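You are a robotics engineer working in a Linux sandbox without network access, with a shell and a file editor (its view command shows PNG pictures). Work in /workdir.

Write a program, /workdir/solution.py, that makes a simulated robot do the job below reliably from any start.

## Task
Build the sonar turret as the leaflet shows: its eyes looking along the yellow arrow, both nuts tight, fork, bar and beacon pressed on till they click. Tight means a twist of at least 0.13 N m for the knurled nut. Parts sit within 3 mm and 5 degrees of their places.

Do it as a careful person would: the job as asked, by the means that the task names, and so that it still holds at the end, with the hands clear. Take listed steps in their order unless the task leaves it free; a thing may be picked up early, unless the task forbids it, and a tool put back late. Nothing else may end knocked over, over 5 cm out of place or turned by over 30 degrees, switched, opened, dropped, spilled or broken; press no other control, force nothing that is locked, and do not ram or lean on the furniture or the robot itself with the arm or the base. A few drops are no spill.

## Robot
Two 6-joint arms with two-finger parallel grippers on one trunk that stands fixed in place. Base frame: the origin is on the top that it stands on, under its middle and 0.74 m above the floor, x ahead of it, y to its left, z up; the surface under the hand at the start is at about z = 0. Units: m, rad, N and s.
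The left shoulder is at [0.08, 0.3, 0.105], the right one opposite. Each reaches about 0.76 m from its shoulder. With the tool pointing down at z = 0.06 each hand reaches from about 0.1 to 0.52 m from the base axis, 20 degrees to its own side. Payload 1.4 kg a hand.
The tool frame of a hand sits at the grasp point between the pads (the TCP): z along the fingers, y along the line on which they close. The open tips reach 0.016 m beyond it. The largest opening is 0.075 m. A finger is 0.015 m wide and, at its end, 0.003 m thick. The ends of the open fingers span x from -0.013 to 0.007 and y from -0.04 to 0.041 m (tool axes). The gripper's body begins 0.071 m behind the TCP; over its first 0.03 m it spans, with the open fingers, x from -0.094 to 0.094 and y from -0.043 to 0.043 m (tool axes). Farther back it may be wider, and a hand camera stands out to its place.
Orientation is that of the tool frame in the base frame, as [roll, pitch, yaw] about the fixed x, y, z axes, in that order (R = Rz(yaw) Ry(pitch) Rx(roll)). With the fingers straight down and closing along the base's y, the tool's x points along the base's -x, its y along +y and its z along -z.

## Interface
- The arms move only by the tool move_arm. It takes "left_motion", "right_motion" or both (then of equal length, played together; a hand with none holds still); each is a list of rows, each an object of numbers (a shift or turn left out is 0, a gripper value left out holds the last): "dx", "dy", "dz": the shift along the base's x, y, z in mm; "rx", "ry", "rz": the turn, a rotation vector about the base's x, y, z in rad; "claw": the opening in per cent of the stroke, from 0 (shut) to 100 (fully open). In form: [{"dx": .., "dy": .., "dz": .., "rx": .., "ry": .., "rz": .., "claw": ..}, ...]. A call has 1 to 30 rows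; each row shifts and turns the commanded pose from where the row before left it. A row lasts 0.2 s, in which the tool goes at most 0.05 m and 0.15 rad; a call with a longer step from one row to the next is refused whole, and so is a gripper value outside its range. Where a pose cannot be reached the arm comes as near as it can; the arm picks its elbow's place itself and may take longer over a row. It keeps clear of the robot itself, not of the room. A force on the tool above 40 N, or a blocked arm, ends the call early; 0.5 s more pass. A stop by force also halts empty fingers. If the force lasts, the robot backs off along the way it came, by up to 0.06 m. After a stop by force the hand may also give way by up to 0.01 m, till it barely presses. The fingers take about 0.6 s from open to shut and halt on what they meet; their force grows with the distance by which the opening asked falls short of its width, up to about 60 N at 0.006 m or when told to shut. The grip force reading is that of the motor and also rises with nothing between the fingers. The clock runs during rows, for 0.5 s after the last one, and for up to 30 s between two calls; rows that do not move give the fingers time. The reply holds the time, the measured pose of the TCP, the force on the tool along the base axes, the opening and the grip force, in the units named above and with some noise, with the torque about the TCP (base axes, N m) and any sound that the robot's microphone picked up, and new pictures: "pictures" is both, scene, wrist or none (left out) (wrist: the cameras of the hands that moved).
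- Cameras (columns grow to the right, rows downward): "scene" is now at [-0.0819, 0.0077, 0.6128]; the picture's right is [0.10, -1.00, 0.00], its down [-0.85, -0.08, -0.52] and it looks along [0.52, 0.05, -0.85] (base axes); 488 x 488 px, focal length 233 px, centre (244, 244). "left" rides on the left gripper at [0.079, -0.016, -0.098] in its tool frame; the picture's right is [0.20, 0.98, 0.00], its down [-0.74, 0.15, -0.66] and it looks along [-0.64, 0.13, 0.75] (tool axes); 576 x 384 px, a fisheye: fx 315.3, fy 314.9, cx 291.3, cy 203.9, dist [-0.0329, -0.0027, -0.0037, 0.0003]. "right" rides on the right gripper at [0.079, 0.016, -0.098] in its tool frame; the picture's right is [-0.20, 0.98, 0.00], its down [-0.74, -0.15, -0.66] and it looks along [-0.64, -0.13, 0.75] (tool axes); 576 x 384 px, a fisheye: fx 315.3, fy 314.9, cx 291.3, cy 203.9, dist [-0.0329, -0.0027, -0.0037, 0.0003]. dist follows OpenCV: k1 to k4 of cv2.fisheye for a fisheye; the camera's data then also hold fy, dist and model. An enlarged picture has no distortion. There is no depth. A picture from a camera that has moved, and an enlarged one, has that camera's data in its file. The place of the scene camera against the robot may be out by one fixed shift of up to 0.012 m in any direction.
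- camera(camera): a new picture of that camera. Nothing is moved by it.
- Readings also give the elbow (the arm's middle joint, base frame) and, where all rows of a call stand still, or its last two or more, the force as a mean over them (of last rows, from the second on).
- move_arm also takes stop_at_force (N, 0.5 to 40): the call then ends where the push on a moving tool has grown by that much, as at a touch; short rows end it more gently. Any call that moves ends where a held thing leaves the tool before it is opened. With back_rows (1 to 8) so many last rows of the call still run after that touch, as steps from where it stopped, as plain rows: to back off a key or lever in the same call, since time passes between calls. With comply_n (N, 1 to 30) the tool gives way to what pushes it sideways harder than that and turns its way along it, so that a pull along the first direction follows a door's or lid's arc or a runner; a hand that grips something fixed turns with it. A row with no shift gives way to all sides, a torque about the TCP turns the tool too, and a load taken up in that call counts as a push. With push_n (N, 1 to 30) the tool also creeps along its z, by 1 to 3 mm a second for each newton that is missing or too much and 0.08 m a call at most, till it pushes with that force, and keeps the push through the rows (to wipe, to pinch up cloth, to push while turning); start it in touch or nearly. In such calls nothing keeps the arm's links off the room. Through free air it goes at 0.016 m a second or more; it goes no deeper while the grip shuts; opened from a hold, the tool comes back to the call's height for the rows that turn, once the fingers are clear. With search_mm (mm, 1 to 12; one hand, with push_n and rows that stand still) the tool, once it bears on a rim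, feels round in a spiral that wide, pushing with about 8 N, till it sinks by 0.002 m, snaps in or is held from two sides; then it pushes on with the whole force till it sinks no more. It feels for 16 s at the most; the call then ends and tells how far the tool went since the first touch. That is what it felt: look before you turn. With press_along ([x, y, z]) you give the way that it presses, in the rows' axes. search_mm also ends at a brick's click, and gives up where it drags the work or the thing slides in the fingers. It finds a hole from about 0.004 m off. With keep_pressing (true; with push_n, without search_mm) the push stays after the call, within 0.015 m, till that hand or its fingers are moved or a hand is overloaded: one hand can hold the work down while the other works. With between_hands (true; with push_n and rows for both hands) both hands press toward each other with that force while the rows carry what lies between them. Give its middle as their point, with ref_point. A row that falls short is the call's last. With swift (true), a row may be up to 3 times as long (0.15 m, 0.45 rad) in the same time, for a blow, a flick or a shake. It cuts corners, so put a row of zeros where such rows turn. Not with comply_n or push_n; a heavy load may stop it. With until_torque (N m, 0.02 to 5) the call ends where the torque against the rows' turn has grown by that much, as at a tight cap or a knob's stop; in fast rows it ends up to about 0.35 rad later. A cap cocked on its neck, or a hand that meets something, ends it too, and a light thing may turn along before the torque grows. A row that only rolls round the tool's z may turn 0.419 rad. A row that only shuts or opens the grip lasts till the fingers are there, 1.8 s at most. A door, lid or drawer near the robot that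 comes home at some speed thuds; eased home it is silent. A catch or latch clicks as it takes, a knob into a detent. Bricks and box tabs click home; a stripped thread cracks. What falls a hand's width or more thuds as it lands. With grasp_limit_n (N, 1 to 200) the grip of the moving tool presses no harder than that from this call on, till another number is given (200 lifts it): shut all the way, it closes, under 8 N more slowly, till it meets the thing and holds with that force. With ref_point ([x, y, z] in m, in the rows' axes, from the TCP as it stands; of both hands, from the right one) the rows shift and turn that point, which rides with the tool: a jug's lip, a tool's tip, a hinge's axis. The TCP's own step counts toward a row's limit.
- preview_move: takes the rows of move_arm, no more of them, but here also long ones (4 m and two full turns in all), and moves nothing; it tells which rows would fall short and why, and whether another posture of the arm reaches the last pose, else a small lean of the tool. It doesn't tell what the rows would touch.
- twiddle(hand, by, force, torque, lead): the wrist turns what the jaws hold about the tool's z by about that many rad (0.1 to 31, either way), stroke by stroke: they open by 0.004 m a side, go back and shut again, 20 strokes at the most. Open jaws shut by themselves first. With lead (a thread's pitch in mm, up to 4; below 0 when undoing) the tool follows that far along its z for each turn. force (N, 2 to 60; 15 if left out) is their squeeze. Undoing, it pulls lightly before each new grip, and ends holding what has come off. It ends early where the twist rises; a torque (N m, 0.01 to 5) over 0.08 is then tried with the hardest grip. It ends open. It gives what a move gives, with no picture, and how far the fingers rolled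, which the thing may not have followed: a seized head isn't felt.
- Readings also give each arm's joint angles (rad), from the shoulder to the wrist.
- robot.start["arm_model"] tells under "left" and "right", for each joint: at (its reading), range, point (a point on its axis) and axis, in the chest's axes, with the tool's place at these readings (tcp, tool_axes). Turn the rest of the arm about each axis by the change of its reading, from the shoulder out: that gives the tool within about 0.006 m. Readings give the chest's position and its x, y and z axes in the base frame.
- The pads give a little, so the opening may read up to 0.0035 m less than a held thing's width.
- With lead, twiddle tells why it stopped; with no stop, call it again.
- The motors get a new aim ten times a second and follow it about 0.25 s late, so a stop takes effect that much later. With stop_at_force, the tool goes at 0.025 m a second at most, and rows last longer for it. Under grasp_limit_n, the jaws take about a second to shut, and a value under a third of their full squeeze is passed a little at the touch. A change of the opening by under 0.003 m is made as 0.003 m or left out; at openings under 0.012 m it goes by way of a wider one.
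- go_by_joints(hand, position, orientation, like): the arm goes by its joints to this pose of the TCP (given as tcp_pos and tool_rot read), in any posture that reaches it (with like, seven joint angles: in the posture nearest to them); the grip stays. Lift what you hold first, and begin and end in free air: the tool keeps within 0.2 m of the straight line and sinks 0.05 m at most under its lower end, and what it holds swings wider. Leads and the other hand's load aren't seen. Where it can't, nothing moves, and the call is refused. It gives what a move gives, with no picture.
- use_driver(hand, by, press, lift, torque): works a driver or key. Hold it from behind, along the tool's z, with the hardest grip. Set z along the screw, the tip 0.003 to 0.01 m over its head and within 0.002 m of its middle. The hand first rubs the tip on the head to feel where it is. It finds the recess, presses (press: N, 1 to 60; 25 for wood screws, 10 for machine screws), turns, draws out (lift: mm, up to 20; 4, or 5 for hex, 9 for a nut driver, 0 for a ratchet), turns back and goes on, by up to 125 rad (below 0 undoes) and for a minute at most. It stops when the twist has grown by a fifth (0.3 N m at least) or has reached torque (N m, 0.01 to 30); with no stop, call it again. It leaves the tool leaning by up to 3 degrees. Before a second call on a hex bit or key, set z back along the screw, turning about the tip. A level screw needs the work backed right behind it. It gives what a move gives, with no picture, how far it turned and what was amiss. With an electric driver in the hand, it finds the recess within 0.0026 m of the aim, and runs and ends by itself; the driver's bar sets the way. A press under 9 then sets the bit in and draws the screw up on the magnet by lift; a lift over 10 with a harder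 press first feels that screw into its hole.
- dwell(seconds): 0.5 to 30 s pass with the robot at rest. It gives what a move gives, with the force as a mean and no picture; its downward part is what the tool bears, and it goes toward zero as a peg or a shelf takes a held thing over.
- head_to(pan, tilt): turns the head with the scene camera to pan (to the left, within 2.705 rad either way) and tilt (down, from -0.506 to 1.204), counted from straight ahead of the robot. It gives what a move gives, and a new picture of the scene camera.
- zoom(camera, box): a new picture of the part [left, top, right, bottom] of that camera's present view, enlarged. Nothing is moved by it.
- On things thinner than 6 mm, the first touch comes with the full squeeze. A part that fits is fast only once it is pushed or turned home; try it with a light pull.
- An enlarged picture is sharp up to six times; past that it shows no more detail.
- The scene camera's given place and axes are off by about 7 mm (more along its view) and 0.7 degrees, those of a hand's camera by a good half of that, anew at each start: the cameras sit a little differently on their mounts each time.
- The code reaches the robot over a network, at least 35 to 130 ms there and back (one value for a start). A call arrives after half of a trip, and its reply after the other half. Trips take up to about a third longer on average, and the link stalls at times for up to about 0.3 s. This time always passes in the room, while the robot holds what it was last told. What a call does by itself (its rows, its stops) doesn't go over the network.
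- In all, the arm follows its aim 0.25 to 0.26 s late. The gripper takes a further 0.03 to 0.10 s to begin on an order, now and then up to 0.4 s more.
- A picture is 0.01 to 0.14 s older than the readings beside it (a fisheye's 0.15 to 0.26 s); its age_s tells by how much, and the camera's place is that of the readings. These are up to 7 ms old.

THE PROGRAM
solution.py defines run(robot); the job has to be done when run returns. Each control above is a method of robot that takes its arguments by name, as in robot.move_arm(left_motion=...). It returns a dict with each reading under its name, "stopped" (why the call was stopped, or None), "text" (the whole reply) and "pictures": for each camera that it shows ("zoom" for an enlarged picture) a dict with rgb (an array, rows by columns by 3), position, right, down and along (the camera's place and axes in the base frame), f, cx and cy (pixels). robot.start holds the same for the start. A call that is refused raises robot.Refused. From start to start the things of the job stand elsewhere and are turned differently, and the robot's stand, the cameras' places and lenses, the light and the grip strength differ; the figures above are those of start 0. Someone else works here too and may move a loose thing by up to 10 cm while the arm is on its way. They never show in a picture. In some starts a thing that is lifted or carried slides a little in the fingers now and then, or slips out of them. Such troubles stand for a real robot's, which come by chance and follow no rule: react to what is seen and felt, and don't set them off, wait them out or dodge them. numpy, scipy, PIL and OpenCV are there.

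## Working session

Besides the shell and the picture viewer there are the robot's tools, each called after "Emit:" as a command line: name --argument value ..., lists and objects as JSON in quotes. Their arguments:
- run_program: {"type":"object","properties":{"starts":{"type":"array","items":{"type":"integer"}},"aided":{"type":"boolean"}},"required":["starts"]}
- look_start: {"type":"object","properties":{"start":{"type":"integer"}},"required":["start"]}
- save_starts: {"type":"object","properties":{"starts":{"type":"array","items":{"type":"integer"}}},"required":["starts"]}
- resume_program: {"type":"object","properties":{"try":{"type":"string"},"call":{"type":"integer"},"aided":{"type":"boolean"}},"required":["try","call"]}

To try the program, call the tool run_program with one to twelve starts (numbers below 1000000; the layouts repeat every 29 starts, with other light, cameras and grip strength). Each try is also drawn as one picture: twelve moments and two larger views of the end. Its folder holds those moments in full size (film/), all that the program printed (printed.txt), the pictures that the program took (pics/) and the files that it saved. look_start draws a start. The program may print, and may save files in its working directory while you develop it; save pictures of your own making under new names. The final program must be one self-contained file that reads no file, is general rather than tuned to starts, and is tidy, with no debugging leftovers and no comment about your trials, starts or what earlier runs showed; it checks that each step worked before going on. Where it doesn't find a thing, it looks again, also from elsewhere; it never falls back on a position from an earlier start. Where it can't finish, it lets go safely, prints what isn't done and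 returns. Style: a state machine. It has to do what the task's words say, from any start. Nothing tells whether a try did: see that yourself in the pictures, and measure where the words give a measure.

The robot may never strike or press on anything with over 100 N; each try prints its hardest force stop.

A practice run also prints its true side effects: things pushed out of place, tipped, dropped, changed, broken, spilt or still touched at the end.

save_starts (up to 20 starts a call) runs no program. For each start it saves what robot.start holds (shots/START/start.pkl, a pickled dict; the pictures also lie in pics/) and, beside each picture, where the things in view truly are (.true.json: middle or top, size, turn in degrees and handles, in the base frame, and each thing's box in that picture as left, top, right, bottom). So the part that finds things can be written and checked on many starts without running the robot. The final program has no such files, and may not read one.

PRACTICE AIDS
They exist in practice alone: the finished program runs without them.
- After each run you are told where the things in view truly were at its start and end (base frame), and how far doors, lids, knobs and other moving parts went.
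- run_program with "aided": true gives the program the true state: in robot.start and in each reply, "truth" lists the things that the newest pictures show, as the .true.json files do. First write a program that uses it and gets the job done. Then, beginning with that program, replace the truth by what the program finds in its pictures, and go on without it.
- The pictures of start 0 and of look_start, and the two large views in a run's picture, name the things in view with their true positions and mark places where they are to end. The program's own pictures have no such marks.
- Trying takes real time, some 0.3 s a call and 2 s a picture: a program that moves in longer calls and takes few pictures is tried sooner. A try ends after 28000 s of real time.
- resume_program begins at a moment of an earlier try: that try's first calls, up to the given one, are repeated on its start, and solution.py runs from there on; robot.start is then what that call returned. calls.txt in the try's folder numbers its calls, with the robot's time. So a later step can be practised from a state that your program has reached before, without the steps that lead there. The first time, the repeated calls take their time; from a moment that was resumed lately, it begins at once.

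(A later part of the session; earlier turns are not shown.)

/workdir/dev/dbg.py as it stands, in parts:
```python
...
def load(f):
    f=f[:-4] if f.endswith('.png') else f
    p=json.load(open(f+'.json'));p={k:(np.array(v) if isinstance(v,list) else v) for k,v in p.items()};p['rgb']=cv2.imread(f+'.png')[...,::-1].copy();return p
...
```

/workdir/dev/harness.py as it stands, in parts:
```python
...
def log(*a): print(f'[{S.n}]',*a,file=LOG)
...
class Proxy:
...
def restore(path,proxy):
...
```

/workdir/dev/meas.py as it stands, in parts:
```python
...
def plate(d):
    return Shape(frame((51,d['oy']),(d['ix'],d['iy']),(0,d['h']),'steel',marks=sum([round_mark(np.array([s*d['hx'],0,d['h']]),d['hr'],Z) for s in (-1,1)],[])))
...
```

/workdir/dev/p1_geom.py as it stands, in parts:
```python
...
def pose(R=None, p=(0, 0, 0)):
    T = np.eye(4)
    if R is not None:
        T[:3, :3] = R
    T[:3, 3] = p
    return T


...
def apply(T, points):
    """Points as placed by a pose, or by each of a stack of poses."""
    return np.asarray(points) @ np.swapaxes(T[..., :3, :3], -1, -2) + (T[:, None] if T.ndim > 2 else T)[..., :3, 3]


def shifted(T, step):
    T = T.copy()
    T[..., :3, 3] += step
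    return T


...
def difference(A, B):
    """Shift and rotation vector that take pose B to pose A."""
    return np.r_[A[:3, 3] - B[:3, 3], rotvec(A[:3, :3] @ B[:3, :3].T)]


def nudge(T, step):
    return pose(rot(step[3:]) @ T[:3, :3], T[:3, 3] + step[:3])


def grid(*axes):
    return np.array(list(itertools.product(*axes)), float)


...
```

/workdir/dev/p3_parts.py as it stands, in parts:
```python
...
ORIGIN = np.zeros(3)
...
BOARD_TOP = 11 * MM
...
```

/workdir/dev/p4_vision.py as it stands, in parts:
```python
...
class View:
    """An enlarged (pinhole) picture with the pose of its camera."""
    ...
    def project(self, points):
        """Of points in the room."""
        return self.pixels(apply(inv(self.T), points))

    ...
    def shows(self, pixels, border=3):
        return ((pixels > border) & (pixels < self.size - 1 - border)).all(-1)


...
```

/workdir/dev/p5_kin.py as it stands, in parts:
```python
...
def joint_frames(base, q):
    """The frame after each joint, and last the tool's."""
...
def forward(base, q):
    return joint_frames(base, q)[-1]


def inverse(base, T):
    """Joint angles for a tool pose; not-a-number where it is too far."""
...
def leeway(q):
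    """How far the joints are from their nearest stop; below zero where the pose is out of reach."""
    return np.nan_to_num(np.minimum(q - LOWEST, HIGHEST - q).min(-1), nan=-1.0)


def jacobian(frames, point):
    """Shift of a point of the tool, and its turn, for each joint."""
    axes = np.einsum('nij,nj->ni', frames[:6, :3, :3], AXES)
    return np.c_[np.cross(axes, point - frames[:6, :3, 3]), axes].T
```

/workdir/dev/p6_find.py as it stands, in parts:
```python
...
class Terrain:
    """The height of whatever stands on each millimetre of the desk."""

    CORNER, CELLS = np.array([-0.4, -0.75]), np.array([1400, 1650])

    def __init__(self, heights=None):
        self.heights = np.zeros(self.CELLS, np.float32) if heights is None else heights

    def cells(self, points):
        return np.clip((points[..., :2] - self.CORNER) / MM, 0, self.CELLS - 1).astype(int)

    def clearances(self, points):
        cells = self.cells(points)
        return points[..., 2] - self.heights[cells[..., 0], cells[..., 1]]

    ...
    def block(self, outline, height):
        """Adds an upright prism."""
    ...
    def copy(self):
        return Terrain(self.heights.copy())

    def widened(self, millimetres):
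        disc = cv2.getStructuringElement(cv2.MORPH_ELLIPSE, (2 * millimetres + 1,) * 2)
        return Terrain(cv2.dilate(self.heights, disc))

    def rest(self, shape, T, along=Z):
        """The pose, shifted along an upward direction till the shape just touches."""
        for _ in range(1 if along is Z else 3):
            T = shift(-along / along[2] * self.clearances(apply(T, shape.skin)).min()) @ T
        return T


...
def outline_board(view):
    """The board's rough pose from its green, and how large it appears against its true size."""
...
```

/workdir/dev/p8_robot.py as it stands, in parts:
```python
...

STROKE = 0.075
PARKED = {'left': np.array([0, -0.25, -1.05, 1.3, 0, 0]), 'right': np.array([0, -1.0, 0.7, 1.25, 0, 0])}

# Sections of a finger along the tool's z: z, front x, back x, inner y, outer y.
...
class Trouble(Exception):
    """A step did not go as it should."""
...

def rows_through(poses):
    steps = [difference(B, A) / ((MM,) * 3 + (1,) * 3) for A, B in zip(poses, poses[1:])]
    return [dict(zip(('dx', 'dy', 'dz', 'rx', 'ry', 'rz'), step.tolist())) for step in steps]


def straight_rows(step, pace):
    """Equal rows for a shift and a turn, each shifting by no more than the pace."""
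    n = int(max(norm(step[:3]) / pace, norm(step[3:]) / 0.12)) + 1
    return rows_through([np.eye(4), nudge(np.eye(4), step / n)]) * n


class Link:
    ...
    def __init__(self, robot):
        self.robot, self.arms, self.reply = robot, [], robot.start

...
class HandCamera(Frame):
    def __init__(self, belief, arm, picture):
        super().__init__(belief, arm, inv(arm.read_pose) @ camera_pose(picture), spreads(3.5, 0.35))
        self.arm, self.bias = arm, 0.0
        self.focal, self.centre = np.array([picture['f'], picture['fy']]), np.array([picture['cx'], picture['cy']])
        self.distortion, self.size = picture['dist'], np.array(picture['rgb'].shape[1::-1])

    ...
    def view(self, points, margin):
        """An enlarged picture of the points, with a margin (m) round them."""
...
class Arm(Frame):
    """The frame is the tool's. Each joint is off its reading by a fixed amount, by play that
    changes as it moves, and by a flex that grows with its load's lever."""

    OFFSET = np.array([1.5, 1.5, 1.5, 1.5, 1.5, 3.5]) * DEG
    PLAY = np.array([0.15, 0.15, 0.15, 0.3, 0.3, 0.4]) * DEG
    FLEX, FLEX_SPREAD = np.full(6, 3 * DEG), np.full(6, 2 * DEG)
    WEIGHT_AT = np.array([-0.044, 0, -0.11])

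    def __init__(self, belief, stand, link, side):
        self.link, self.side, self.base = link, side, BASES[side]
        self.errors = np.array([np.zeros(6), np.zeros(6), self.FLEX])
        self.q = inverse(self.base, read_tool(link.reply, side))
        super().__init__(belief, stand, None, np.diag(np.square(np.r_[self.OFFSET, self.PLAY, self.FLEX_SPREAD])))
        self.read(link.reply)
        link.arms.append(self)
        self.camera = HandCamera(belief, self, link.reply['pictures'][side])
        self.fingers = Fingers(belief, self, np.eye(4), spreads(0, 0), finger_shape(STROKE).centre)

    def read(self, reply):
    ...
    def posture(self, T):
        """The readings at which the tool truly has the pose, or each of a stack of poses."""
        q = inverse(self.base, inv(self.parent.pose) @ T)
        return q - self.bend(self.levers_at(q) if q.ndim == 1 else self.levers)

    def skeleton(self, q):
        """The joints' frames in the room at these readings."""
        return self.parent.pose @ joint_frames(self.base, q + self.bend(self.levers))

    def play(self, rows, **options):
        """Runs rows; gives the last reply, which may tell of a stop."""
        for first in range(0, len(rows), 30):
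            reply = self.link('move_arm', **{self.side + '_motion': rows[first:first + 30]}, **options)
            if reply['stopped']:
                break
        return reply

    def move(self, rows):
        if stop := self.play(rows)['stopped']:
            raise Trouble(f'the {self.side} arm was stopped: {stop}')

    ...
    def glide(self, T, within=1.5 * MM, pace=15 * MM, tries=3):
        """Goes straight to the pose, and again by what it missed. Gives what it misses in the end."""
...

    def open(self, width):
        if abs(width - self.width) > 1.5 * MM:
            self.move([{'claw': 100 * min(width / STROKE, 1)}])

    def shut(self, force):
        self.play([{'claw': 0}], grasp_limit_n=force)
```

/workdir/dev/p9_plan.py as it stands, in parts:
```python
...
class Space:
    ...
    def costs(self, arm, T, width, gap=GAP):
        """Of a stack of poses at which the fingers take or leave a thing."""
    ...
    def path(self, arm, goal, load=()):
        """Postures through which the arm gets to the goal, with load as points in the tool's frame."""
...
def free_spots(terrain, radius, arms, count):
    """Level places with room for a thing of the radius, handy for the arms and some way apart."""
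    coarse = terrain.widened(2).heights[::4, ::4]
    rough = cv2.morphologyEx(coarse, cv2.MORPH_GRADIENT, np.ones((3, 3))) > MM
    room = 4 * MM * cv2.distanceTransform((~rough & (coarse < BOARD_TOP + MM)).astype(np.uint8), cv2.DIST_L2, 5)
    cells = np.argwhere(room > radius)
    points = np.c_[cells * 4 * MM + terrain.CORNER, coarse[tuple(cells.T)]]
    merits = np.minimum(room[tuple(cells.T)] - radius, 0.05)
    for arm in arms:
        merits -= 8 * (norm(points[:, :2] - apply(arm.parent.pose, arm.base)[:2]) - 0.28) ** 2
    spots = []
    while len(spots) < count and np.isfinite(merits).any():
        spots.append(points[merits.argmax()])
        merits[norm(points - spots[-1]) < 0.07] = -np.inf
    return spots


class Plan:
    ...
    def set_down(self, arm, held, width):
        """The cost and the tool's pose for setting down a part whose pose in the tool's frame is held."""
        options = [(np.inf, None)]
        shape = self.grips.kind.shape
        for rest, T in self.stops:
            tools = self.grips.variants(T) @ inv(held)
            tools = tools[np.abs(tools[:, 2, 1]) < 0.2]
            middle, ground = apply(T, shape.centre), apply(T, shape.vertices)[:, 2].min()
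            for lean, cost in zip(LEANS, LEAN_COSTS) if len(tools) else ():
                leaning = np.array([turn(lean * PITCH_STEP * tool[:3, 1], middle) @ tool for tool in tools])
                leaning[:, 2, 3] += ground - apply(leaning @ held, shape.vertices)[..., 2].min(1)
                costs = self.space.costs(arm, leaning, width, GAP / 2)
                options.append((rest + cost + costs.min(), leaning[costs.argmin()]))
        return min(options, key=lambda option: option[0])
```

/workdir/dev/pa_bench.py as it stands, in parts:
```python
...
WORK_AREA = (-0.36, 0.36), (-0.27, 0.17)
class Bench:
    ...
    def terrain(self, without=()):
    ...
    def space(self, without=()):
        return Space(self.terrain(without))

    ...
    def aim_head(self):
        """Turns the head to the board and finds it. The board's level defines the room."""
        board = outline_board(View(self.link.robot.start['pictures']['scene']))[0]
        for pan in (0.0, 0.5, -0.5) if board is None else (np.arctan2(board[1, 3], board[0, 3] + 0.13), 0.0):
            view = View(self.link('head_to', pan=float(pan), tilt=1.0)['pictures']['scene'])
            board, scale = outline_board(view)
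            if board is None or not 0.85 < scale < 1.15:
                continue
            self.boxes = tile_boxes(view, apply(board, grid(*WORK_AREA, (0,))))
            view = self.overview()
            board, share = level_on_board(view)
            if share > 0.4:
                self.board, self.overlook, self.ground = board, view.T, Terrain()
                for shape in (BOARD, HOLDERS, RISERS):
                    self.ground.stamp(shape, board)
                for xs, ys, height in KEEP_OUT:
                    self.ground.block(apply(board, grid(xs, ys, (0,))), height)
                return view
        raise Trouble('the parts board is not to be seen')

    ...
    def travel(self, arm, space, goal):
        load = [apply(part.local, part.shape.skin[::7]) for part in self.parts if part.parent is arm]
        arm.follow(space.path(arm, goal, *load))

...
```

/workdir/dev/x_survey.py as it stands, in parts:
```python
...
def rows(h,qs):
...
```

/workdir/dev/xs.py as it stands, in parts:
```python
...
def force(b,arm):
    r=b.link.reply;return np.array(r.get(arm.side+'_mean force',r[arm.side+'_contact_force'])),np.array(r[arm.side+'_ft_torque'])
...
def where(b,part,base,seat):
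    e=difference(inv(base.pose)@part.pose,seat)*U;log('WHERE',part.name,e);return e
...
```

View /workdir/start0/pics/000_scene.png

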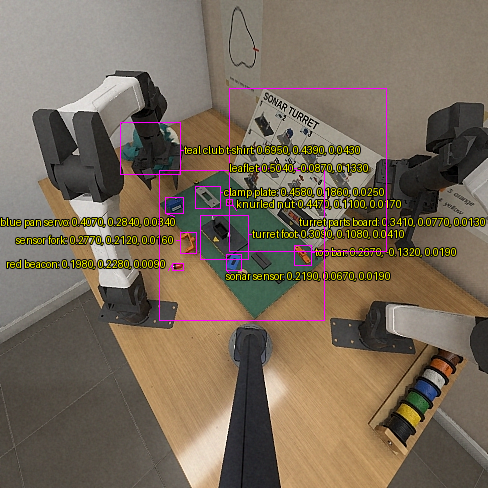

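```bash
cd /workdir; ls runs pics | head -100; cat fm.sh; cat dev/dbg.py dev/plot.py dev/mont.py; cat tab.py; ls runs/019_start0 runs/019_start0/fits; cat runs/019_start0/log.txt | cut -c1-220
```

```text
pics:
fit_bar.png
fit_beacon.png
fit_foot.png
fit_fork.png
fit_nut.png
fit_plate.png
fit_sensor.png
fit_servo.png
m.png
m1.png
m2.png
m3.png
m4.png
m5.png

runs:
002_start1
004_start2
005_start0
006_start0
007_start0
008_start1
009_start3
010_start25
011_start0
011_start10
011_start44
012_start0
012_start2
012_start7
013_start31
013_start32
013_start33
013_start34
013_start35
013_start36
013_start38
013_start44
013_start48
013_start49
013_start50
013_start54
014_start0
015_start0
016_start0
017_start0
018_start0
019_start0
020_start0
021_start0
022_start0
023_start0
#!/bin/bash
# fm.sh run cols size pattern...
r=$1;c=$2;s=$3;shift 3
f=();for p in "$@"; do f+=($(ls /workdir/runs/$r/fits/$p)); done
python /workdir/dev/mont.py /workdir/pics/m.png $c $s "${f[@]}"
import json,glob,pickle
from p4_vision import *
from mont import mont
np.set_printoptions(precision=4,suppress=True,linewidth=170)
def load(f):
    f=f[:-4] if f.endswith('.png') else f
    p=json.load(open(f+'.json'));p={k:(np.array(v) if isinstance(v,list) else v) for k,v in p.items()};p['rgb']=cv2.imread(f+'.png')[...,::-1].copy();return p
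def draw(view,bodies,others=(),k=1,gain=1.0,base=None):
    im=cv2.resize(np.ascontiguousarray(view.rgb[...,::-1] if base is None else base),None,fx=k,fy=k,interpolation=cv2.INTER_CUBIC)
    if gain!=1: im=(255*(im/255.)**(1/gain)).astype(np.uint8)
    back=inv(view.T)
    for i,(s,T) in enumerate(bodies):
        c=Contour(view,s,back@T,[(a,back@P) for j,(a,P) in enumerate(list(bodies)+list(others)) if j!=i],count=300)
        for p,w in zip(c.pixels,c.weights):
            cv2.circle(im,tuple(np.round(((p+.5)*k-.5)*16).astype(int)),14,(255,0,255) if w>.5 else (255,255,0),-1,cv2.LINE_AA,4)
    return im
import cv2,numpy as np
def plot(series,w=1200,h=150,lim=None,title='',step=None):
    im=np.full((h,w,3),255,np.uint8);lo,hi=lim or (min(np.min(s) for s in series),max(np.max(s) for s in series))
    y=lambda v:(h-5-(np.asarray(v)-lo)/(hi-lo+1e-12)*(h-10))
    if step:
        for g in np.arange(np.ceil(lo/step)*step,hi,step):cv2.line(im,(0,int(y(g))),(w,int(y(g))),(150,150,150) if abs(g)<1e-9 else (225,225,225))
    for s,col in zip(series,[(0,0,0),(0,0,255),(255,0,0),(0,160,0),(200,0,200)]):
        p=np.c_[np.linspace(2,w-3,len(s)),y(s)].astype(np.int32);cv2.polylines(im,[p],False,col,1,cv2.LINE_AA)
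    cv2.putText(im,title,(4,13),0,.45,(0,0,0));im[-1]=0;return im
import sys,cv2,numpy as np
def mont(files,out,cols=3,size=None):
    ims=[cv2.imread(f) if isinstance(f,str) else f for f in files]
    if size: ims=[cv2.resize(i,(size,int(size*i.shape[0]/i.shape[1])),interpolation=cv2.INTER_AREA) for i in ims]
    H=max(i.shape[0] for i in ims);W=max(i.shape[1] for i in ims)
    rows=(len(ims)+cols-1)//cols
    M=np.zeros((rows*H,cols*W,3),np.uint8)
    for k,i in enumerate(ims):
        i=i.copy()
        if isinstance(files[k],str): cv2.putText(i,files[k].split('/')[-1][:-4],(3,14),0,0.5,(0,255,255),1)
        M[k//cols*H:k//cols*H+i.shape[0],k%cols*W:k%cols*W+i.shape[1]]=i
    cv2.imwrite(out,M)
if __name__=='__main__':
    mont(sys.argv[4:],sys.argv[1],int(sys.argv[2]),int(sys.argv[3]) or None)
import json,glob,pickle
import numpy as np
for s in range(29):
    th={}
    for c in ['scene','left','right']:
        for t in json.load(open(f'shots/{s}/pics/000_{c}.true.json'))['things']:
            key=(t['name'],tuple(t['centre']))
            th[key]=t
    d=pickle.load(open(f'shots/{s}/start.pkl','rb'))
    print('---',s,d['head pan, tilt'],d['left_tcp_pos'],d['right_tcp_pos'],d['pictures']['scene']['position'],d['pictures']['scene']['f'],d['pictures']['left']['f'])
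    for k in sorted(th):
        t=th[k]
        print('   %-20s'%t['name'],t['centre'],t.get('yaw'),t.get('tilt'),t.get('foot_top_z'),[x for x in t if x not in('name','centre','yaw','tilt','foot_top_z','size','box')] if 'shirt' not in t['name'] else '')
runs/019_start0:
calls.txt
ck_049_servo.pkl
ck_074_plate.pkl
ck_093_nutaligned.pkl
ck_096_nuton.pkl
film
film.png
fits
log.txt
pics
printed.txt
solution.py

runs/019_start0/fits:
012_1fingers.jpg
013_2foot.jpg
016_3fingers.jpg
017_4foot.jpg
020_5fingers.jpg
021_6foot.jpg
024_7foot.jpg
027_8servo.jpg
030_9servo.jpg
036_0servo.jpg
038_1foot.jpg
041_2foot.jpg
041_3servo.jpg
044_4foot.jpg
044_5servo.jpg
049_6foot.jpg
049_7servo.jpg
052_8plate.jpg
055_9plate.jpg
061_0plate.jpg
063_1foot.jpg
063_2servo.jpg
066_3foot.jpg
066_4servo.jpg
066_5plate.jpg
069_6foot.jpg
069_7servo.jpg
069_8plate.jpg
074_0servo.jpg
074_1plate.jpg
074_9foot.jpg
077_2nut.jpg
081_3nut.jpg
085_4nut.jpg
087_5foot.jpg
087_6plate.jpg
090_7foot.jpg
090_8plate.jpg
090_9nut.jpg
093_0foot.jpg
093_1plate.jpg
093_2nut.jpg
096_3foot.jpg
096_4nut.jpg
[12]   see fingers 0.89 e [ 1.65 -1.81 -1.61 -0.42 -0.16  0.25] doubt [3.52 3.6  3.61 0.35 0.35 0.35]
[13]   see foot 0.80 e [ 3.08 -0.27 -8.02  2.33 -0.24 -5.67] doubt [19.74 20.06 12.76  3.79  3.85  4.82]
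[16]   see fingers 0.73 e [-0.02 -0.12 -0.04  0.09  0.07  0.29] doubt [0.12 0.51 0.25 0.25 0.22 0.27]
[17]   see foot 0.83 e [ 1.99 -1.42 -0.74 -1.1  -0.55  0.1 ] doubt [3.22 3.14 2.36 0.93 0.79 0.68]
[20]   see fingers 0.85 e [-0.05  0.19 -0.38  0.13 -0.13  0.04] doubt [0.09 0.24 0.33 0.2  0.19 0.18]
[21]   see foot 0.76 e [-1.7  -1.21 -2.29  0.7  -0.24 -0.35] doubt [3.33 2.64 2.11 0.63 0.63 0.58]
[24]   see foot 0.86 e [-0.41  0.51  1.11 -0.05 -0.31 -0.11] doubt [2.35 1.85 2.39 0.47 0.61 0.54]
[24] plan servo 0.27 left (np.int64(0), np.int64(0)) direct 0.227942923830281 t 0.3
[27]   see servo 0.88 e [-1.11  3.05 -2.77  0.2  -0.17  0.63] doubt [4.99 3.66 3.06 3.08 3.13 3.37]
[29] m 0.5416848940945994
[30]   see servo 0.83 e [ 0.27  0.66 -0.31  0.1  -0.06 -0.03] doubt [1.97 1.14 1.04 0.35 0.48 0.4 ]
[33] m 1.0410260747355846
[34] width 19.5 20.0 32.1 [ 0.14  0.13 -1.21 -0.21  0.08  0.07]
[36]   see servo 0.84 e [ 0.5  -0.6  -0.14  0.41 -0.18  0.08] doubt [0.84 1.   0.93 1.77 1.62 1.35]
[36] goal cost 0.7206140659323131
[38]   see foot 0.88 e [ 1.58  0.87  0.63 -0.86 -0.12  0.13] doubt [1.97 2.18 1.44 0.48 0.55 0.52]
[40] m 1.0918914697832887
[41]   see foot 0.88 e [ 0.79 -0.31  0.4  -0.54 -0.1  -0.06] doubt [1.37 1.4  0.88 0.33 0.35 0.34]
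[41]   see servo 0.77 e [-0.16  0.06 -1.64 -1.01  1.17  0.05] doubt [0.18 0.23 0.38 0.26 0.26 0.26]
[41] off [ 0.55  1.19 -3.03 -1.07  1.49  0.08]
[43] m 0.689119157654549
[44]   see foot 0.89 e [-0.38 -0.53  0.2  -0.31 -0.03 -0.18] doubt [0.94 0.99 0.58 0.27 0.28 0.33]
[44]   see servo 0.84 e [-0.02 -0.08 -0.17 -0.34  0.38 -0.04] doubt [0.23 0.3  0.52 0.34 0.37 0.3 ]
[44] off [ 1.28  1.83 -0.72  0.1   0.26 -0.04]
[45] touch [-0.15 -1.67 21.35 -0.1  -0.31 -0.11] [ 1.3  0.  -0.1] [-0.05  0.04 -0.03]
[46] move_arm {'push_n': 10, 'search_mm': 3} None []
[46] seek 17.7 [ 0.11 -1.17 12.5   1.41 -2.35 -0.32] [-1.63  0.72  9.1 ] [0.19 0.02 0.04]
[49]   see foot 0.85 e [ 1.38  0.25  0.21 -0.39 -0.19  0.12] doubt [1.65 1.77 1.07 0.38 0.38 0.42]
[49]   see servo 0.58 e [ 1.46  4.8  -4.75  2.69 -0.87  0.6 ] doubt [1.87 1.93 1.73 2.03 2.03 2.03]
[49] WHERE servo [-5.88 -1.64  8.12 -0.68  5.09  0.21]
[49] checkpoint servo
[49] plan plate 0.15 left (np.int64(1), np.int64(47)) direct 0.08874156750939477 t 0.2
[52]   see plate 0.79 e [-1.68 -0.8  -4.14 -0.6   1.35 -0.24] doubt [2.73 2.86 2.72 3.06 3.08 3.13]
[54] m 0.9076401705520839
[55]   see plate 0.88 e [-0.19 -0.88 -0.39 -0.26 -0.1  -0.14] doubt [1.59 1.08 1.14 0.48 0.51 0.36]
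[58] m 1.0196225793479814
[59] width 35.0 35.6 29.8 [ 0.47 -0.44 -0.49  0.16  0.45  0.01]
[61]   see plate 0.85 e [ 0.04 -0.13 -0.2  -0.24 -0.34  0.07] doubt [0.93 0.91 1.11 1.7  1.7  1.35]
[61] goal cost 0.0875528332163912
[63]   see foot 0.90 e [-0.74 -0.92 -0.12  0.05  0.07 -0.2 ] doubt [1.99 1.79 1.2  0.41 0.45 0.48]
[63]   see servo 0.24 e [-0.32 -1.11 -1.81  0.    0.25 -0.62] doubt [0.34 0.4  0.79 0.54 0.55 0.45]
[65] m 2.463697279785637
[66]   see foot 0.83 e [ 0.09 -0.25 -0.16 -0.15 -0.2  -0.11] doubt [1.51 1.15 0.88 0.3  0.35 0.32]
[66]   see servo 0.44 e [-0.41  0.94  1.11 -0.36 -0.29  0.38] doubt [0.35 0.41 0.78 0.54 0.55 0.44]
[66]   see plate 0.56 e [-0.7  -0.63 -0.1   0.98 -0.92  0.15] doubt [0.2  0.27 0.36 0.33 0.31 0.25]
[66] off [-1.08  0.77  1.93  0.44 -0.29  0.05]
[68] m 2.6781101057279346
[69]   see foot 0.86 e [ 0.17  0.24 -0.3  -0.1   0.05  0.16] doubt [0.47 0.51 0.48 0.21 0.19 0.24]
[69]   see servo 0.39 e [-0.41  1.21  1.94 -0.42 -0.74 -0.52] doubt [0.33 0.4  0.75 0.53 0.54 0.42]
[69]   see plate 0.55 e [-0.28 -0.22 -0.28  0.79 -0.57  0.12] doubt [0.16 0.21 0.29 0.29 0.25 0.18]
[69] off [-0.94  0.7   1.9   0.36 -0.24  0.09]
[70] touch [ 0.6  -0.56 13.24 -0.1   0.29 -0.1 ] [-1.8  1.1  2.9] [ 0.08 -0.08  0.02]
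[71] move_arm {'push_n': 10, 'search_mm': 3} None []
[71] seek 17.2 [ 0.73 -0.51 11.82 -1.41  1.89 -0.82] [-1.18  1.32  9.69] [0.23 0.   0.12]
[74]   see foot 0.91 e [-0.04  0.29  0.23 -0.11 -0.02  0.06] doubt [1.69 1.45 1.   0.34 0.38 0.39]
[74]   see servo 0.21 e [-0.37 -0.71 -1.34  0.26  0.1  -0.09] doubt [0.34 0.41 0.8  0.54 0.55 0.44]
[74]   see plate 0.93 e [  0.62   0.55 -11.27   1.69  -1.58   1.04] doubt [1.8  1.71 1.68 2.03 2.03 2.02]
[74] WHERE plate [-0.36  0.91  0.63 -0.43 -0.02  0.21]
[74] checkpoint plate
[74] plan nut 4.82 left (np.int64(2), np.int64(46)) direct inf t 1.9
[77]   see nut 0.73 e [-3.35  1.35 -1.   -0.98  1.84  0.51] doubt [2.67 2.95 2.81 3.04 3.07 3.1 ]
[80] m 0.4894025990737312
[81]   see nut 0.72 e [-0.67  0.33 -0.39  0.02  0.42  0.8 ] doubt [1.43 1.06 1.24 0.57 0.6  3.08]
[82] m 0.45461136207948855
[83] width 18.8 19.5 27.9 [ 0.15  0.16 -0.11 -0.3   0.25 -0.31]
[85]   see nut 0.71 e [ 0.36 -0.49 -0.12  0.69  0.26 -0.74] doubt [1.19 0.7  1.09 1.51 1.88 1.42]
[85] goal cost 0.353324741405636
[87]   see foot 0.80 e [-0.98 -0.8   0.1   0.27  0.17 -0.13] doubt [1.89 1.86 1.22 0.39 0.4  0.46]
[87]   see plate 0.91 e [ 0.24  0.14 -0.92 -0.12 -0.43 -0.21] doubt [0.38 0.41 0.74 0.53 0.48 0.4 ]
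[89] m 1.4282793452970455
[90]   see foot 0.84 e [0.37 1.2  0.05 0.29 0.07 0.24] doubt [1.33 1.28 0.91 0.29 0.3  0.32]
[90]   see plate 0.90 e [ 0.2  -0.01 -0.24  0.04  0.14  0.1 ] doubt [0.33 0.23 0.42 0.29 0.3  0.3 ]
[90]   see nut 0.82 e [ 0.59 -0.46 -0.64  0.32  0.43  0.17] doubt [0.35 0.28 0.37 0.45 0.48 1.42]
[90] off [-0.39  1.1  -1.52  0.39  0.45 -0.51]
[92] m 1.861861113465616
[93]   see foot 0.84 e [ 0.05 -0.31  0.66  0.06  0.05  0.04] doubt [0.74 0.69 0.6  0.2  0.2  0.27]
[93]   see plate 0.92 e [ 0.1  -0.1  -0.1   0.08 -0.04  0.07] doubt [0.28 0.19 0.34 0.24 0.25 0.26]
[93]   see nut 0.86 e [ 0.52 -0.41 -0.53  0.33  0.37  0.09] doubt [0.33 0.26 0.33 0.44 0.46 1.42]
[93] off [ 0.85 -0.05 -0.22 -0.   -0.03  0.03]
[93] checkpoint nutaligned
[94] touch [ 0.31 -1.07 12.49  0.06  0.05 -0.03] [ 2.4 -1.4  1.6] [ 0.06  0.08 -0.01]
[95] move_arm {'push_n': 6, 'search_mm': 3} None []
[95] seek 17.4 [-0.01  0.91 10.45 -5.92 -4.99 -1.24] [ 0.24 -0.35  7.61] [-0.1   0.01  0.09]
[96]   see foot 0.83 e [-0.94  1.56 -1.12  0.45  0.38  0.06] doubt [1.61 1.56 1.25 0.34 0.36 0.38]
[96]   see nut 0.46 e [ 0.12 -0.1   0.04  0.09  0.06 -0.01] doubt [0.33 0.27 0.26 0.43 0.47 1.41]
[96] WHERE nut [-0.5   2.7  11.98  8.19 -0.6  -1.38]
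[96] checkpoint nuton
```

```bash
cd /workdir; cat runs/023_start0/printed.txt | tail -20; cat runs/023_start0/log.txt; tail -5 runs/023_start0/calls.txt | cut -c1-200; cat > /tmp/t.py <<'E'
import os,sys;sys.path.insert(0,'/workdir/dev');os.chdir('/tmp')
from xs import *
b=restore('/workdir/runs/016_start0/ck_*plate.pkl',None);arm=b.left
sp=b.space();print(free_spots(sp.terrain,.03,[arm],4), arm.pose, arm.q)
for p in b.parts: print(p.name,p.middle*1e3,p.parent)
E
OMP_NUM_THREADS=1 python /tmp/t.py
```

```text
Traceback (most recent call last):
  File "solution.py", line 10, in run
    b.travel(arm,sp,arm.posture(T));arm.glide(T,.002)
    ~~~~~~~~^^^^^^^^^^^^^^^^^^^^^^^
  File "/workdir/dev/pa_bench.py", line 141, in travel
    arm.follow(space.path(arm, goal, *load))
               ~~~~~~~~~~^^^^^^^^^^^^^^^^^^
  File "/workdir/dev/p9_plan.py", line 113, in path
    raise Trouble(f'no free way for the {arm.side} arm')
p8_robot.Trouble: no free way for the left arm
[97] [-0.17  0.15  0.  ]
95 108.6 s move_arm
96 110.0 s move_arm
97 110.0 s zoom
98 111.5 s move_arm
99 113.0 s move_arm
[array([-0.17,  0.15,  0.  ]), array([0.1 , 0.58, 0.  ]), array([0.25, 0.51, 0.  ]), array([-0.22,  0.35,  0.  ])] [[-0.7  -0.71  0.05  0.31]
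 [-0.7   0.7   0.11  0.12]
 [-0.11  0.04 -0.99  0.08]
 [ 0.    0.    0.    1.  ]] [-0.57  0.21  0.21  1.15  0.12 -1.25]
foot [307.53 108.27  41.54] <p7_belief.Frame object at 0x7fd60b680c20>
servo [314.96 115.8   48.83] <p7_belief.Part object at 0x7fd60b681010>
plate [314.58 115.25  57.97] <p7_belief.Part object at 0x7fd60b681010>
nut [527.32 240.55  17.09] <p7_belief.Frame object at 0x7fd60b680c20>
nut [444.47 110.85  17.22] <p7_belief.Frame object at 0x7fd60b680c20>
fork [274.   212.6   15.79] <p7_belief.Frame object at 0x7fd60b680c20>
sensor [216.42  67.1   19.9 ] <p7_belief.Frame object at 0x7fd60b680c20>
bar [ 264.8  -131.89   19.34] <p7_belief.Frame object at 0x7fd60b680c20>
beacon [194.34 228.69   8.82] <p7_belief.Frame object at 0x7fd60b680c20>
```

```bash
cd /workdir; cat > solution.py <<'E'
import os;os.environ['OMP_NUM_THREADS']='1';os.environ['OPENBLAS_NUM_THREADS']='1'
import sys;sys.path.insert(0,'/workdir/dev')
from xs import *
def run(robot):
    b=restore('/workdir/runs/016_start0/ck_*plate.pkl',Proxy(robot));arm=b.left
    sp=b.space();s=np.array([.35,.39,0]);B=arm.base;D=[];az=np.arctan2(s[1]-.3,s[0]-.06);log(s,sp.wide.clearances(s))
    arm.glide(shifted(arm.pose,.03*Z),.005);arm.shut(200)
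    for pitch,side,roll in((0,0,0),(35,0,0),(10,25,1.2)):
        R=rot(az*Z)@rot(-pitch*DEG*Y)@rot(side*DEG*X)@DOWN@rot(roll*Z);T=pose(R,s-R[:,2]*.016+Z*.035)
        b.travel(arm,sp,arm.posture(T));arm.glide(T,.002)
        C=arm.read_pose.copy();r=b.link('go_by_joints',hand='left',position=C[:3,3].tolist(),orientation=Rotation.from_matrix(C[:3,:3]).as_euler('xyz').tolist())
        for d in [(0,0,-10)]*3+[(0,0,-5)]*6+[(5,0,0),(-10,0,0),(5,5,0),(0,-10,0),(0,5,0)]+[(0,0,5)]*6+[(0,0,10)]*3:
            N=shifted(C,np.array(d)*MM);r=arm.play(rows_through([C,N])+[{}]*3);C=N
            J=jacobian(joint_frames(B,arm.q),arm.read_pose[:3,3])
            D.append((inverse(B,C)-arm.q,J.T@np.r_[r['left_mean force'],r['left_ft_torque']],np.r_[r['left_mean force'],r['left_ft_torque']],difference(arm.read_pose,C)*U))
    pickle.dump(D,open('D.pkl','wb'))
E
```

```text
(no output)
```

Emit:
resume_program --try "016_start0" --call 97

```text
start 0: the program ran to its end; ended at 219 s after 79 calls; force stops 1, the hardest at 43 N; side effects: none; picture: runs/024_start0/film.png
truly, at the start (base frame, m): turret foot middle [0.309, 0.108, 0.041], turned -135.0 degrees; blue pan servo middle [0.407, 0.284, 0.034], turned -52.0 degrees; clamp plate middle [0.458, 0.186, 0.025], turned -135.0 degrees; sonar sensor middle [0.219, 0.067, 0.019], turned 166.0 degrees; knurled nut middle [0.53, 0.24, 0.017], turned 31.0 degrees; knurled nut middle [0.447, 0.11, 0.017], turned 5.0 degrees; sensor fork middle [0.277, 0.212, 0.016], turned -152.0 degrees; top bar middle [0.267, -0.132, 0.019], turned -144.0 degrees; red beacon middle [0.198, 0.228, 0.009], turned -177.0 degrees; turret parts board middle [0.341, 0.077, 0.013], turned -135.0 degrees; leaflet middle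 [0.504, -0.087, 0.133], turned -135.0 degrees; teal club t-shirt middle [0.695, 0.439, 0.043], its own corners (two of the hem, then the upper outer ends) [[0.779, 0.532, 0.009], [0.692, 0.413, 0.002], [0.69, 0.582, 0.003], [0.797, 0.453, 0.001]], the middle of its top edge [0.583, 0.367, 0.011], 13% lying open
truly, at the end (base frame, m): turret foot middle [0.309, 0.108, 0.041], turned -135.0 degrees; blue pan servo middle [0.316, 0.116, 0.049], turned -135.0 degrees; clamp plate middle [0.316, 0.116, 0.057], turned -135.0 degrees; sonar sensor middle [0.219, 0.067, 0.019], turned 166.0 degrees; knurled nut middle [0.53, 0.24, 0.017], turned 31.0 degrees; knurled nut middle [0.447, 0.11, 0.017], turned 5.0 degrees; sensor fork middle [0.277, 0.212, 0.016], turned -152.0 degrees; top bar middle [0.267, -0.132, 0.019], turned -144.0 degrees; red beacon middle [0.198, 0.228, 0.009], turned -177.0 degrees; turret parts board middle [0.341, 0.077, 0.013], turned -135.0 degrees; teal club t-shirt middle [0.695, 0.439, 0.043], its own corners (two of the hem, then the upper outer ends) [[0.779, 0.532, 0.009], [0.692, 0.413, 0.002], [0.69, 0.582, 0.003], [0.797, 0.453, 0.001]], the middle of its top edge [0.583, 0.367, 0.011], 13% lying open; leaflet middle [0.504, -0.087, 0.133], turned -135.0 degrees
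```

```bash
cd /workdir/runs/024_start0; cat log.txt | cut -c1-250; cat > /tmp/t.py <<'E'
import pickle,numpy as np
np.set_printoptions(precision=2,suppress=True,linewidth=200)
D=pickle.load(open('D.pkl','rb'))
dq=np.array([d[0] for d in D]);tau=np.array([d[1] for d in D])
for k in range(0,len(D)):
    if k<23 or k%23 in(0,2,4,6,8,13,16,19,22): print(k,(dq[k]*1e3).round(0),tau[k],D[k][2][:3].round(1),D[k][3].round(1))
for j in range(6):
    ok=np.arange(len(D))<46
    A=np.c_[dq[ok,j],np.ones(ok.sum())];c=np.linalg.lstsq(A,tau[ok,j],rcond=None)[0];print(j,c,np.std(A@c-tau[ok,j]))
E
python /tmp/t.py
```

```text
[97] [0.35 0.39 0.  ] 0.0
[102] go_by_joints {'hand': 'left', 'position': [0.3502, 0.3902, 0.0494], 'orientation': [3.139, 0.02400000000000002, -2.946]} None []
[128] go_by_joints {'hand': 'left', 'position': [0.3427, 0.3883, 0.0502], 'orientation': [3.0619999999999994, 0.6390000000000002, -2.974]} None []
[137] move_arm {} stopped in row 3 (left hand): the force on the tool passed its limit at 43 N (the readings are from after the stop); the commanded pose is now the measured one []
[153] go_by_joints {'hand': 'left', 'position': [0.3541, 0.3813, 0.0506], 'orientation': [2.824, -0.34399999999999986, 2.2409999999999997]} None []
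0 [-1.  5.  0.  2.  2. -3.] [-0.01 -0.29 -0.14  0.1  -0.04 -0.03] [-0.2 -0.2  1.1] [ 0.8  0.4  1.3  0.  -0.4 -0.1]
1 [-1.  3.  2.  0.  2. -3.] [ 0.01 -0.31 -0.26  0.01  0.02 -0.03] [ 0.2 -0.   1.1] [ 0.8  0.3  1.2 -0.  -0.3 -0.1]
2 [ 1.  5. -1.  3.  2. -1.] [ 0.05 -0.26 -0.25 -0.01  0.04  0.02] [0.2 0.3 0.9] [ 0.8 -0.2  1.2  0.  -0.4 -0.1]
3 [ 1.  7. -3.  3.  2. -1.] [-0.02 -0.19 -0.08  0.09 -0.03  0.02] [-0.2 -0.   0.8] [ 0.4 -0.3  1.2  0.  -0.4 -0.1]
4 [  1.  13.   8. -15.   2.  -1.] [ 0.11 -1.28 -1.11  0.03  0.05  0.01] [0.8 0.6 4.5] [ 0.6 -0.3  5.9  0.  -0.4 -0.1]
5 [ -0.  21.  18. -32.   2.  -2.] [ 0.02 -2.43 -2.13 -0.02 -0.01 -0.02] [1.6 0.5 8.4] [ 0.5  0.  10.7  0.  -0.4 -0.1]
6 [ -1.  28.  28. -50.   2.  -3.] [-0.03 -3.4  -2.99 -0.06 -0.02 -0.03] [ 2.4  0.6 11.6] [ 0.5  0.2 15.4  0.  -0.4 -0.1]
7 [ -1.  36.  38. -67.   2.  -3.] [ 0.01 -3.91 -2.97  0.44  0.06  0.05] [ 1.1  0.5 14.1] [ 0.6  0.2 20.   0.  -0.4 -0.1]
8 [ -1.  50.  40. -77.   2.  -3.] [-0.07 -4.85 -3.94  0.25 -0.02  0.03] [ 2.2  0.6 17. ] [ 0.5  0.3 24.7  0.1 -0.7 -0.1]
9 [ -2.  57.  27. -80.   2.  -6.] [ 0.16 -3.84 -1.92  1.27  0.08  0.03] [-2.5 -0.2 14.8] [-4.  -0.5 24.4 -0.  -0.2 -0.2]
10 [  2.  55.  37. -58.   2.   2.] [-0.17 -4.85 -3.82  0.28 -0.03 -0.05] [ 1.6 -0.2 17. ] [ 5.   0.5 24.7  0.4 -2.   0. ]
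11 [  5.  60.  27. -69.  10.   7.] [-0.42 -3.92 -2.05  1.19 -0.22 -0.09] [-1.8 -2.1 15. ] [-0.1 -3.7 24.6 -0.3 -1.1  0.1]
12 [ -6.  52.  39. -70.  -6.  -8.] [ 0.39 -4.52 -3.41  0.43  0.22  0.07] [ 0.7  1.5 16.1] [ 1.   3.7 24.7  0.7 -1.  -0.1]
13 [  2.  58.  30. -68.  -6.   2.] [-0.2  -4.14 -2.67  0.76 -0.02 -0.03] [-0.5 -0.9 15.1] [ 0.2  0.4 24.7  0.7 -1.   0. ]
14 [  1.  49.  22. -51.  -4.   1.] [-0.04 -2.77 -1.22  0.98  0.03 -0.04] [-2.4 -1.  10.6] [ 0.2  0.4 20.   0.6 -1.1  0. ]
15 [  1.  41.  12. -33.  -4.   1.] [-0.14 -1.81 -0.31  1.11 -0.   -0.03] [-3.1 -1.5  7.6] [ 0.1  0.5 15.2  0.6 -1.1  0. ]
16 [  0.  32.   4. -18.  -4.   0.] [-0.15 -1.05 -0.06  0.76 -0.07 -0.09] [-2.1 -1.4  4.5] [ 0.   0.6 10.6  0.5 -0.9  0. ]
17 [ 1. 24. -5. -2. -5.  1.] [ 0.02 -0.17  0.56  0.59  0.   -0.02] [-2.4 -0.7  1.2] [-0.1  0.4  5.9  0.5 -0.8  0. ]
18 [ 0. 12. -9.  1. -4.  0.] [-0.06  0.33  0.7   0.42 -0.05 -0.04] [-1.5 -0.8 -0.5] [-1.8  0.   1.7  0.3 -0.2  0. ]
19 [-1.  3. -6.  3. -4. -1.] [-0.15  0.41  0.65  0.29 -0.08 -0.09] [-1.1 -1.  -1. ] [-1.2  0.6 -0.2  0.2  0.   0. ]
20 [ 1. -4. -6.  4. -6.  1.] [-0.11  0.39  0.11 -0.21 -0.05 -0.07] [ 0.7 -0.3 -1.6] [-1.5  0.3 -2.6  0.2  0.4  0. ]
21 [  1.   3. -10.   7.  -4.  -1.] [-0.03  0.16  0.   -0.16  0.03 -0.02] [ 0.4 -0.  -0.8] [-1.5 -0.1 -1.5  0.2  0.1 -0.1]
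22 [ 1.  0. -9.  4. -4. -1.] [-0.06  0.41  0.38 -0.   -0.03 -0.03] [-0.2 -0.4 -1.5] [-1.8  0.  -2.   0.2  0.3 -0.1]
23 [ 0.  4.  1. -2. -1.  0.] [-0.1  -0.3  -0.46 -0.16 -0.05 -0.02] [ 0.4 -0.3  1.1] [ 0.1  0.1  1.2  0.1 -0.2  0. ]
25 [ 1.  3. -2.  0.  2. -1.] [ 0.   -0.29 -0.36 -0.1  -0.01 -0.03] [ 0.  -0.   1.1] [-0.1 -0.5  0.4 -0.  -0.1 -0.1]
27 [  2.  20.  21. -39.  -2.   1.] [-0.03 -2.33 -1.51  0.1   0.02  0.01] [-5.  -1.6 10.4] [ 0.9  0.   8.3  0.1 -0.2  0. ]
29 [ -1.  56.  28. -69.   1.   0.] [-0.1  -4.69 -2.66  0.44  0.01 -0.01] [-11.6  -3.9  21.7] [ 0.1  0.1 16.6  0.2 -0.8  0. ]
31 [   1.  101.   52. -146.   -7.   -1.] [ 0.17 -8.07 -5.12  0.3   0.29  0.08] [-18.5  -5.1  36. ] [-2.9  0.1 28.4  0.4 -0.3  0.2]
36 [  -1.  103.   50. -142.   -8.   -0.] [-0.13 -1.36 -0.34  0.47  0.01 -0.01] [-5.  -2.2  6.9] [-3.   0.7 28.5  0.5 -0.5  0.3]
39 [  -3.   71.   43. -105.   -1.   -2.] [-0.13  0.5   0.75  0.27 -0.07 -0.02] [-0.4 -0.6 -1.8] [-2.   0.4 21.9  0.2 -0.4  0.1]
42 [   0.   64.   47. -102.   -2.    1.] [ 0.01  0.38  0.39  0.08 -0.03 -0.02] [ 0.3  0.2 -1.5] [-2.2 -0.3 22.   0.2 -0.4  0.1]
45 [  1.  45.  55. -90.  -2.   2.] [ 0.12  0.54  0.83  0.33  0.02 -0.  ] [-0.6  0.3 -1.9] [-1.2 -0.5 21.7  0.2 -0.5  0.1]
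46 [-1.  4.  5. -5.  0.  2.] [ 0.05 -0.29 -0.22  0.03  0.13  0.03] [0.  0.2 1.1] [ 0.5  0.3  2.  -0.  -0.2  0.2]
48 [-2. -0.  8. -4.  0.  1.] [-0.09 -0.26 -0.46 -0.18  0.04  0.04] [ 1.  -0.1  0.7] [ 1.6  0.4  1.6 -0.  -0.2  0.2]
50 [ -1.  17.  15. -26.  -3.  -0.] [-0.25 -1.34 -0.91  0.19  0.33  0.04] [-0.2 -1.   5.2] [ 1.3  0.5  8.5  0.1 -0.4  0. ]
52 [ 11.  36.  20. -50. -29.  -0.] [-0.91 -2.73 -1.68  0.51  0.56  0.06] [-1.2 -3.4 10.8] [ 1.3  0.5 17.8  1.6 -0.5 -0.6]
54 [ 19.  51.  36. -88. -44.   1.] [-1.63 -4.01 -1.83  1.19  0.7  -0.02] [-4.2 -6.6 16.4] [ 1.5  0.2 27.   2.5 -0.1 -1. ]
59 [ 31.  44.  31. -84. -68.   9.] [-2.41 -4.04 -2.26  0.81  0.54 -0.04] [-3.  -8.8 15.8] [ 1.1 -0.3 26.9  3.9 -0.1 -1.3]
62 [ 19.  18.  13. -34. -45.   5.] [-1.09 -1.69 -0.82  0.44  0.22 -0.06] [-1.8 -4.2  6.7] [ 1.1  0.2 12.9  2.6 -0.2 -0.8]
65 [  1.  -5.  -4.   7. -13.  -2.] [-0.27  0.13 -0.08 -0.17 -0.1  -0.02] [ 0.5 -0.8 -0.8] [-0.2  1.5 -1.   0.8  0.1 -0.1]
68 [ -0.  -2.  -3.   1. -13.  -0.] [ 0.06  0.38  0.52  0.13 -0.07 -0.05] [-0.9 -0.  -1.3] [-0.7  1.8  0.2  0.7  0.2 -0. ]
0 [-46.43  -0.04] 0.1287598364232503
1 [-19.72  -0.71] 1.9884650488601932
2 [-15.63  -0.5 ] 1.488285169436453
3 [-2.08  0.17] 0.38105865069549016
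4 [-11.26  -0.01] 0.07869021424353852
5 [-9.83 -0.01] 0.034643345511395314
```

```bash
cd /workdir/dev
python - <<'E'
import re
p='p8_robot.py';s=open(p).read()
s=s.replace('''    WEIGHT_AT = np.array([-0.044, 0, -0.11])
''','''    WEIGHT_AT = np.array([-0.044, 0, -0.11])
    STIFFNESS = np.array([80, 80, 80, 10, 10, 10])
''')
s=s.replace('''        self.read(link.reply)
        link.arms.append(self)
''','''        self.read(link.reply)
        self.command = self.read_pose
        link.arms.append(self)
''')
s=s.replace('''            reply = self.link('move_arm', **{self.side + '_motion': rows[first:first + 30]}, **options)
            if reply['stopped']:
                break
        return reply
''','''            reply = self.link('move_arm', **{self.side + '_motion': rows[first:first + 30]}, **options)
            if reply['stopped']:
                self.command = self.read_pose
                break
            for row in rows[first:first + 30]:
                self.command = nudge(self.command, np.array([row.get(key, 0) for key in ROW_KEYS]) * ROW_UNITS)
        return reply
''')
s=s.replace('''def rows_through(poses):
    steps = [difference(B, A) / ((MM,) * 3 + (1,) * 3) for A, B in zip(poses, poses[1:])]
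    return [dict(zip(('dx', 'dy', 'dz', 'rx', 'ry', 'rz'), step.tolist())) for step in steps]
''','''def rows_through(poses):
    return [dict(zip(ROW_KEYS, (difference(B, A) / ROW_UNITS).tolist())) for A, B in zip(poses, poses[1:])]
''')
s=s.replace('''STROKE = 0.075
''','''STROKE = 0.075
ROW_KEYS, ROW_UNITS = ('dx', 'dy', 'dz', 'rx', 'ry', 'rz'), np.repeat([MM, 1], 3)
''')
s=s.replace('''    def open(self, width):''','''    def strained(self, T, force, point):
        """The command under which the tool, at the pose, presses with a force (a vector) at a point."""
        q = self.posture(T)
        if leeway(q) < -0.01:
            raise Trouble(f"a pose is out of the {self.side} arm's reach")
        return forward(self.base, q + force @ jacobian(self.skeleton(q), point)[:3] / self.STIFFNESS)

    def press(self, T, force=ORIGIN, point=ORIGIN, pace=4 * MM):
        """Makes for the pose without minding what it misses, to press there with the force."""
        return self.play(straight_rows(difference(self.strained(T, force, point), self.command), pace) + [{}] * 2)

    def open(self, width):''')
open(p,'w').write(s)

p='p9_plan.py';s=open(p).read()
s=s.replace('''    room = 4 * MM * cv2.distanceTransform((~rough & (coarse < BOARD_TOP + MM)).astype(np.uint8), cv2.DIST_L2, 5)
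''','''    level = ~rough & (coarse < BOARD_TOP + MM) & terrain.usable[::4, ::4]
    room = 4 * MM * cv2.distanceTransform(level.astype(np.uint8), cv2.DIST_L2, 5)
''')
s=s.replace('''        """The cost and the tool's pose for setting down a part whose pose in the tool's frame is held."""
        options = [(np.inf, None)]
''','''        """For a part whose pose in the tool's frame is held: the cost of going on by way of a stop,
        the tool's pose there, and the pose in which the part will come to rest."""
        options = [(np.inf, None, None)]
''')
s=s.replace('''                options.append((rest + cost + costs.min(), leaning[costs.argmin()]))
''','''                options.append((rest + cost + costs.min(), leaning[costs.argmin()], tools[costs.argmin()] @ held))
''')
open(p,'w').write(s)

p='p6_find.py';s=open(p).read()
s=s.replace('''    """The height of whatever stands on each millimetre of the desk."""
''','''    """The height of whatever stands on each millimetre of the desk, and where things may be set down."""
''')
s=s.replace('''    def __init__(self, heights=None):
        self.heights = np.zeros(self.CELLS, np.float32) if heights is None else heights
''','''    def __init__(self, heights=None, usable=None):
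        self.heights, self.usable = np.zeros(self.CELLS, np.float32) if heights is None else heights, usable
''')
s=s.replace("return Terrain(self.heights.copy())","return Terrain(self.heights.copy(), self.usable)")
s=s.replace("return Terrain(cv2.dilate(self.heights, disc))","return Terrain(cv2.dilate(self.heights, disc), self.usable)")
open(p,'w').write(s)

p='pa_bench.py';s=open(p).read()
s=s.replace('''                self.board, self.overlook, self.ground = board, view.T, Terrain()
''','''                area = Terrain()
                area.block(apply(board, grid(*WORK_AREA, (0,))), 1)
                self.board, self.overlook, self.ground = board, view.T, Terrain(usable=area.heights > 0)
''')
open(p,'w').write(s)
E
cat > /tmp/t.py <<'E'
import sys;sys.path.insert(0,'/workdir/dev')
import json,pickle,glob
from p6_find import *
# desk extents in the board frame, from wood colour in the scene pictures
acc=np.zeros((150,200));cnt=np.zeros((150,200))
for s in range(29):
    d=pickle.load(open(f'/workdir/shots/{s}/start.pkl','rb'));v=View(d['pictures']['scene'])
    th=[t for t in json.load(open(f'/workdir/shots/{s}/pics/000_scene.true.json'))['things'] if 'board' in t['name']]
    if not th: continue
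    B,_=outline_board(v)
    pts=apply(B,grid(np.arange(-1,1,.01),np.arange(.7,-.8,-.01),(0,))).reshape(200,150,3).transpose(1,0,2)
    px=v.project(pts).astype(np.float32);im=cv2.remap(v.rgb,px,None,cv2.INTER_LINEAR).astype(float)
    if s==0: ims=[]
    ims.append(np.where(v.shows(px)[...,None],im,np.nan))
    print(s,(apply(inv(B),[[.06,.3,0],[.06,-.3,0]])[:,:2]*1e3).round().tolist(),end=' ')
m=np.nan_to_num(np.nanmedian(ims,0)).astype(np.uint8)[...,::-1];m=cv2.resize(m,None,fx=4,fy=4)
for x in np.arange(-.8,1,.2): cv2.line(m,(int((x+1)*400),0),(int((x+1)*400),600),(255,0,0) if abs(x)<.01 else (90,90,90))
for y in np.arange(-.6,.7,.2): cv2.line(m,(0,int((.7-y)*400)),(800,int((.7-y)*400)),(255,0,0) if abs(y)<.01 else (90,90,90))
cv2.imwrite('/workdir/pics/m.png',m)
E
OMP_NUM_THREADS=1 python /tmp/t.py 2>/dev/null
```

```text
0 [[32.0, -350.0], [456.0, 74.0]] 1 [[37.0, -344.0], [459.0, 82.0]] 2 [[-315.0, -304.0], [285.0, -271.0]] 3 [[-117.0, -229.0], [480.0, -289.0]] 4 [[16.0, -361.0], [432.0, 71.0]] 5 [[44.0, -348.0], [464.0, 80.0]] 6 [[24.0, -361.0], [448.0, 63.0]] 7 [[-100.0, -217.0], [500.0, -219.0]] 8 [[66.0, -303.0], [493.0, 119.0]] 9 [[28.0, -352.0], [465.0, 59.0]] 10 [[47.0, -360.0], [472.0, 64.0]] 11 [[27.0, -357.0], [459.0, 59.0]] 12 [[72.0, -363.0], [477.0, 80.0]] 13 [[20.0, -369.0], [442.0, 57.0]] 14 [[20.0, -342.0], [453.0, 74.0]] 15 [[47.0, -352.0], [473.0, 71.0]] 16 [[55.0, -348.0], [483.0, 73.0]] 17 [[27.0, -372.0], [440.0, 63.0]] 18 [[-42.0, -263.0], [555.0, -209.0]] 19 [[-47.0, -263.0], [552.0, -237.0]] 20 [[38.0, -350.0], [464.0, 72.0]] 21 [[74.0, -289.0], [495.0, 139.0]] 22 [[46.0, -361.0], [464.0, 70.0]] 23 [[54.0, -324.0], [475.0, 103.0]] 24 [[27.0, -361.0], [447.0, 67.0]] 25 [[100.0, -363.0], [511.0, 73.0]] 26 [[18.0, -340.0], [451.0, 76.0]] 27 [[34.0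, -349.0], [457.0, 76.0]] 28 [[14.0, -360.0], [441.0, 62.0]] 
```

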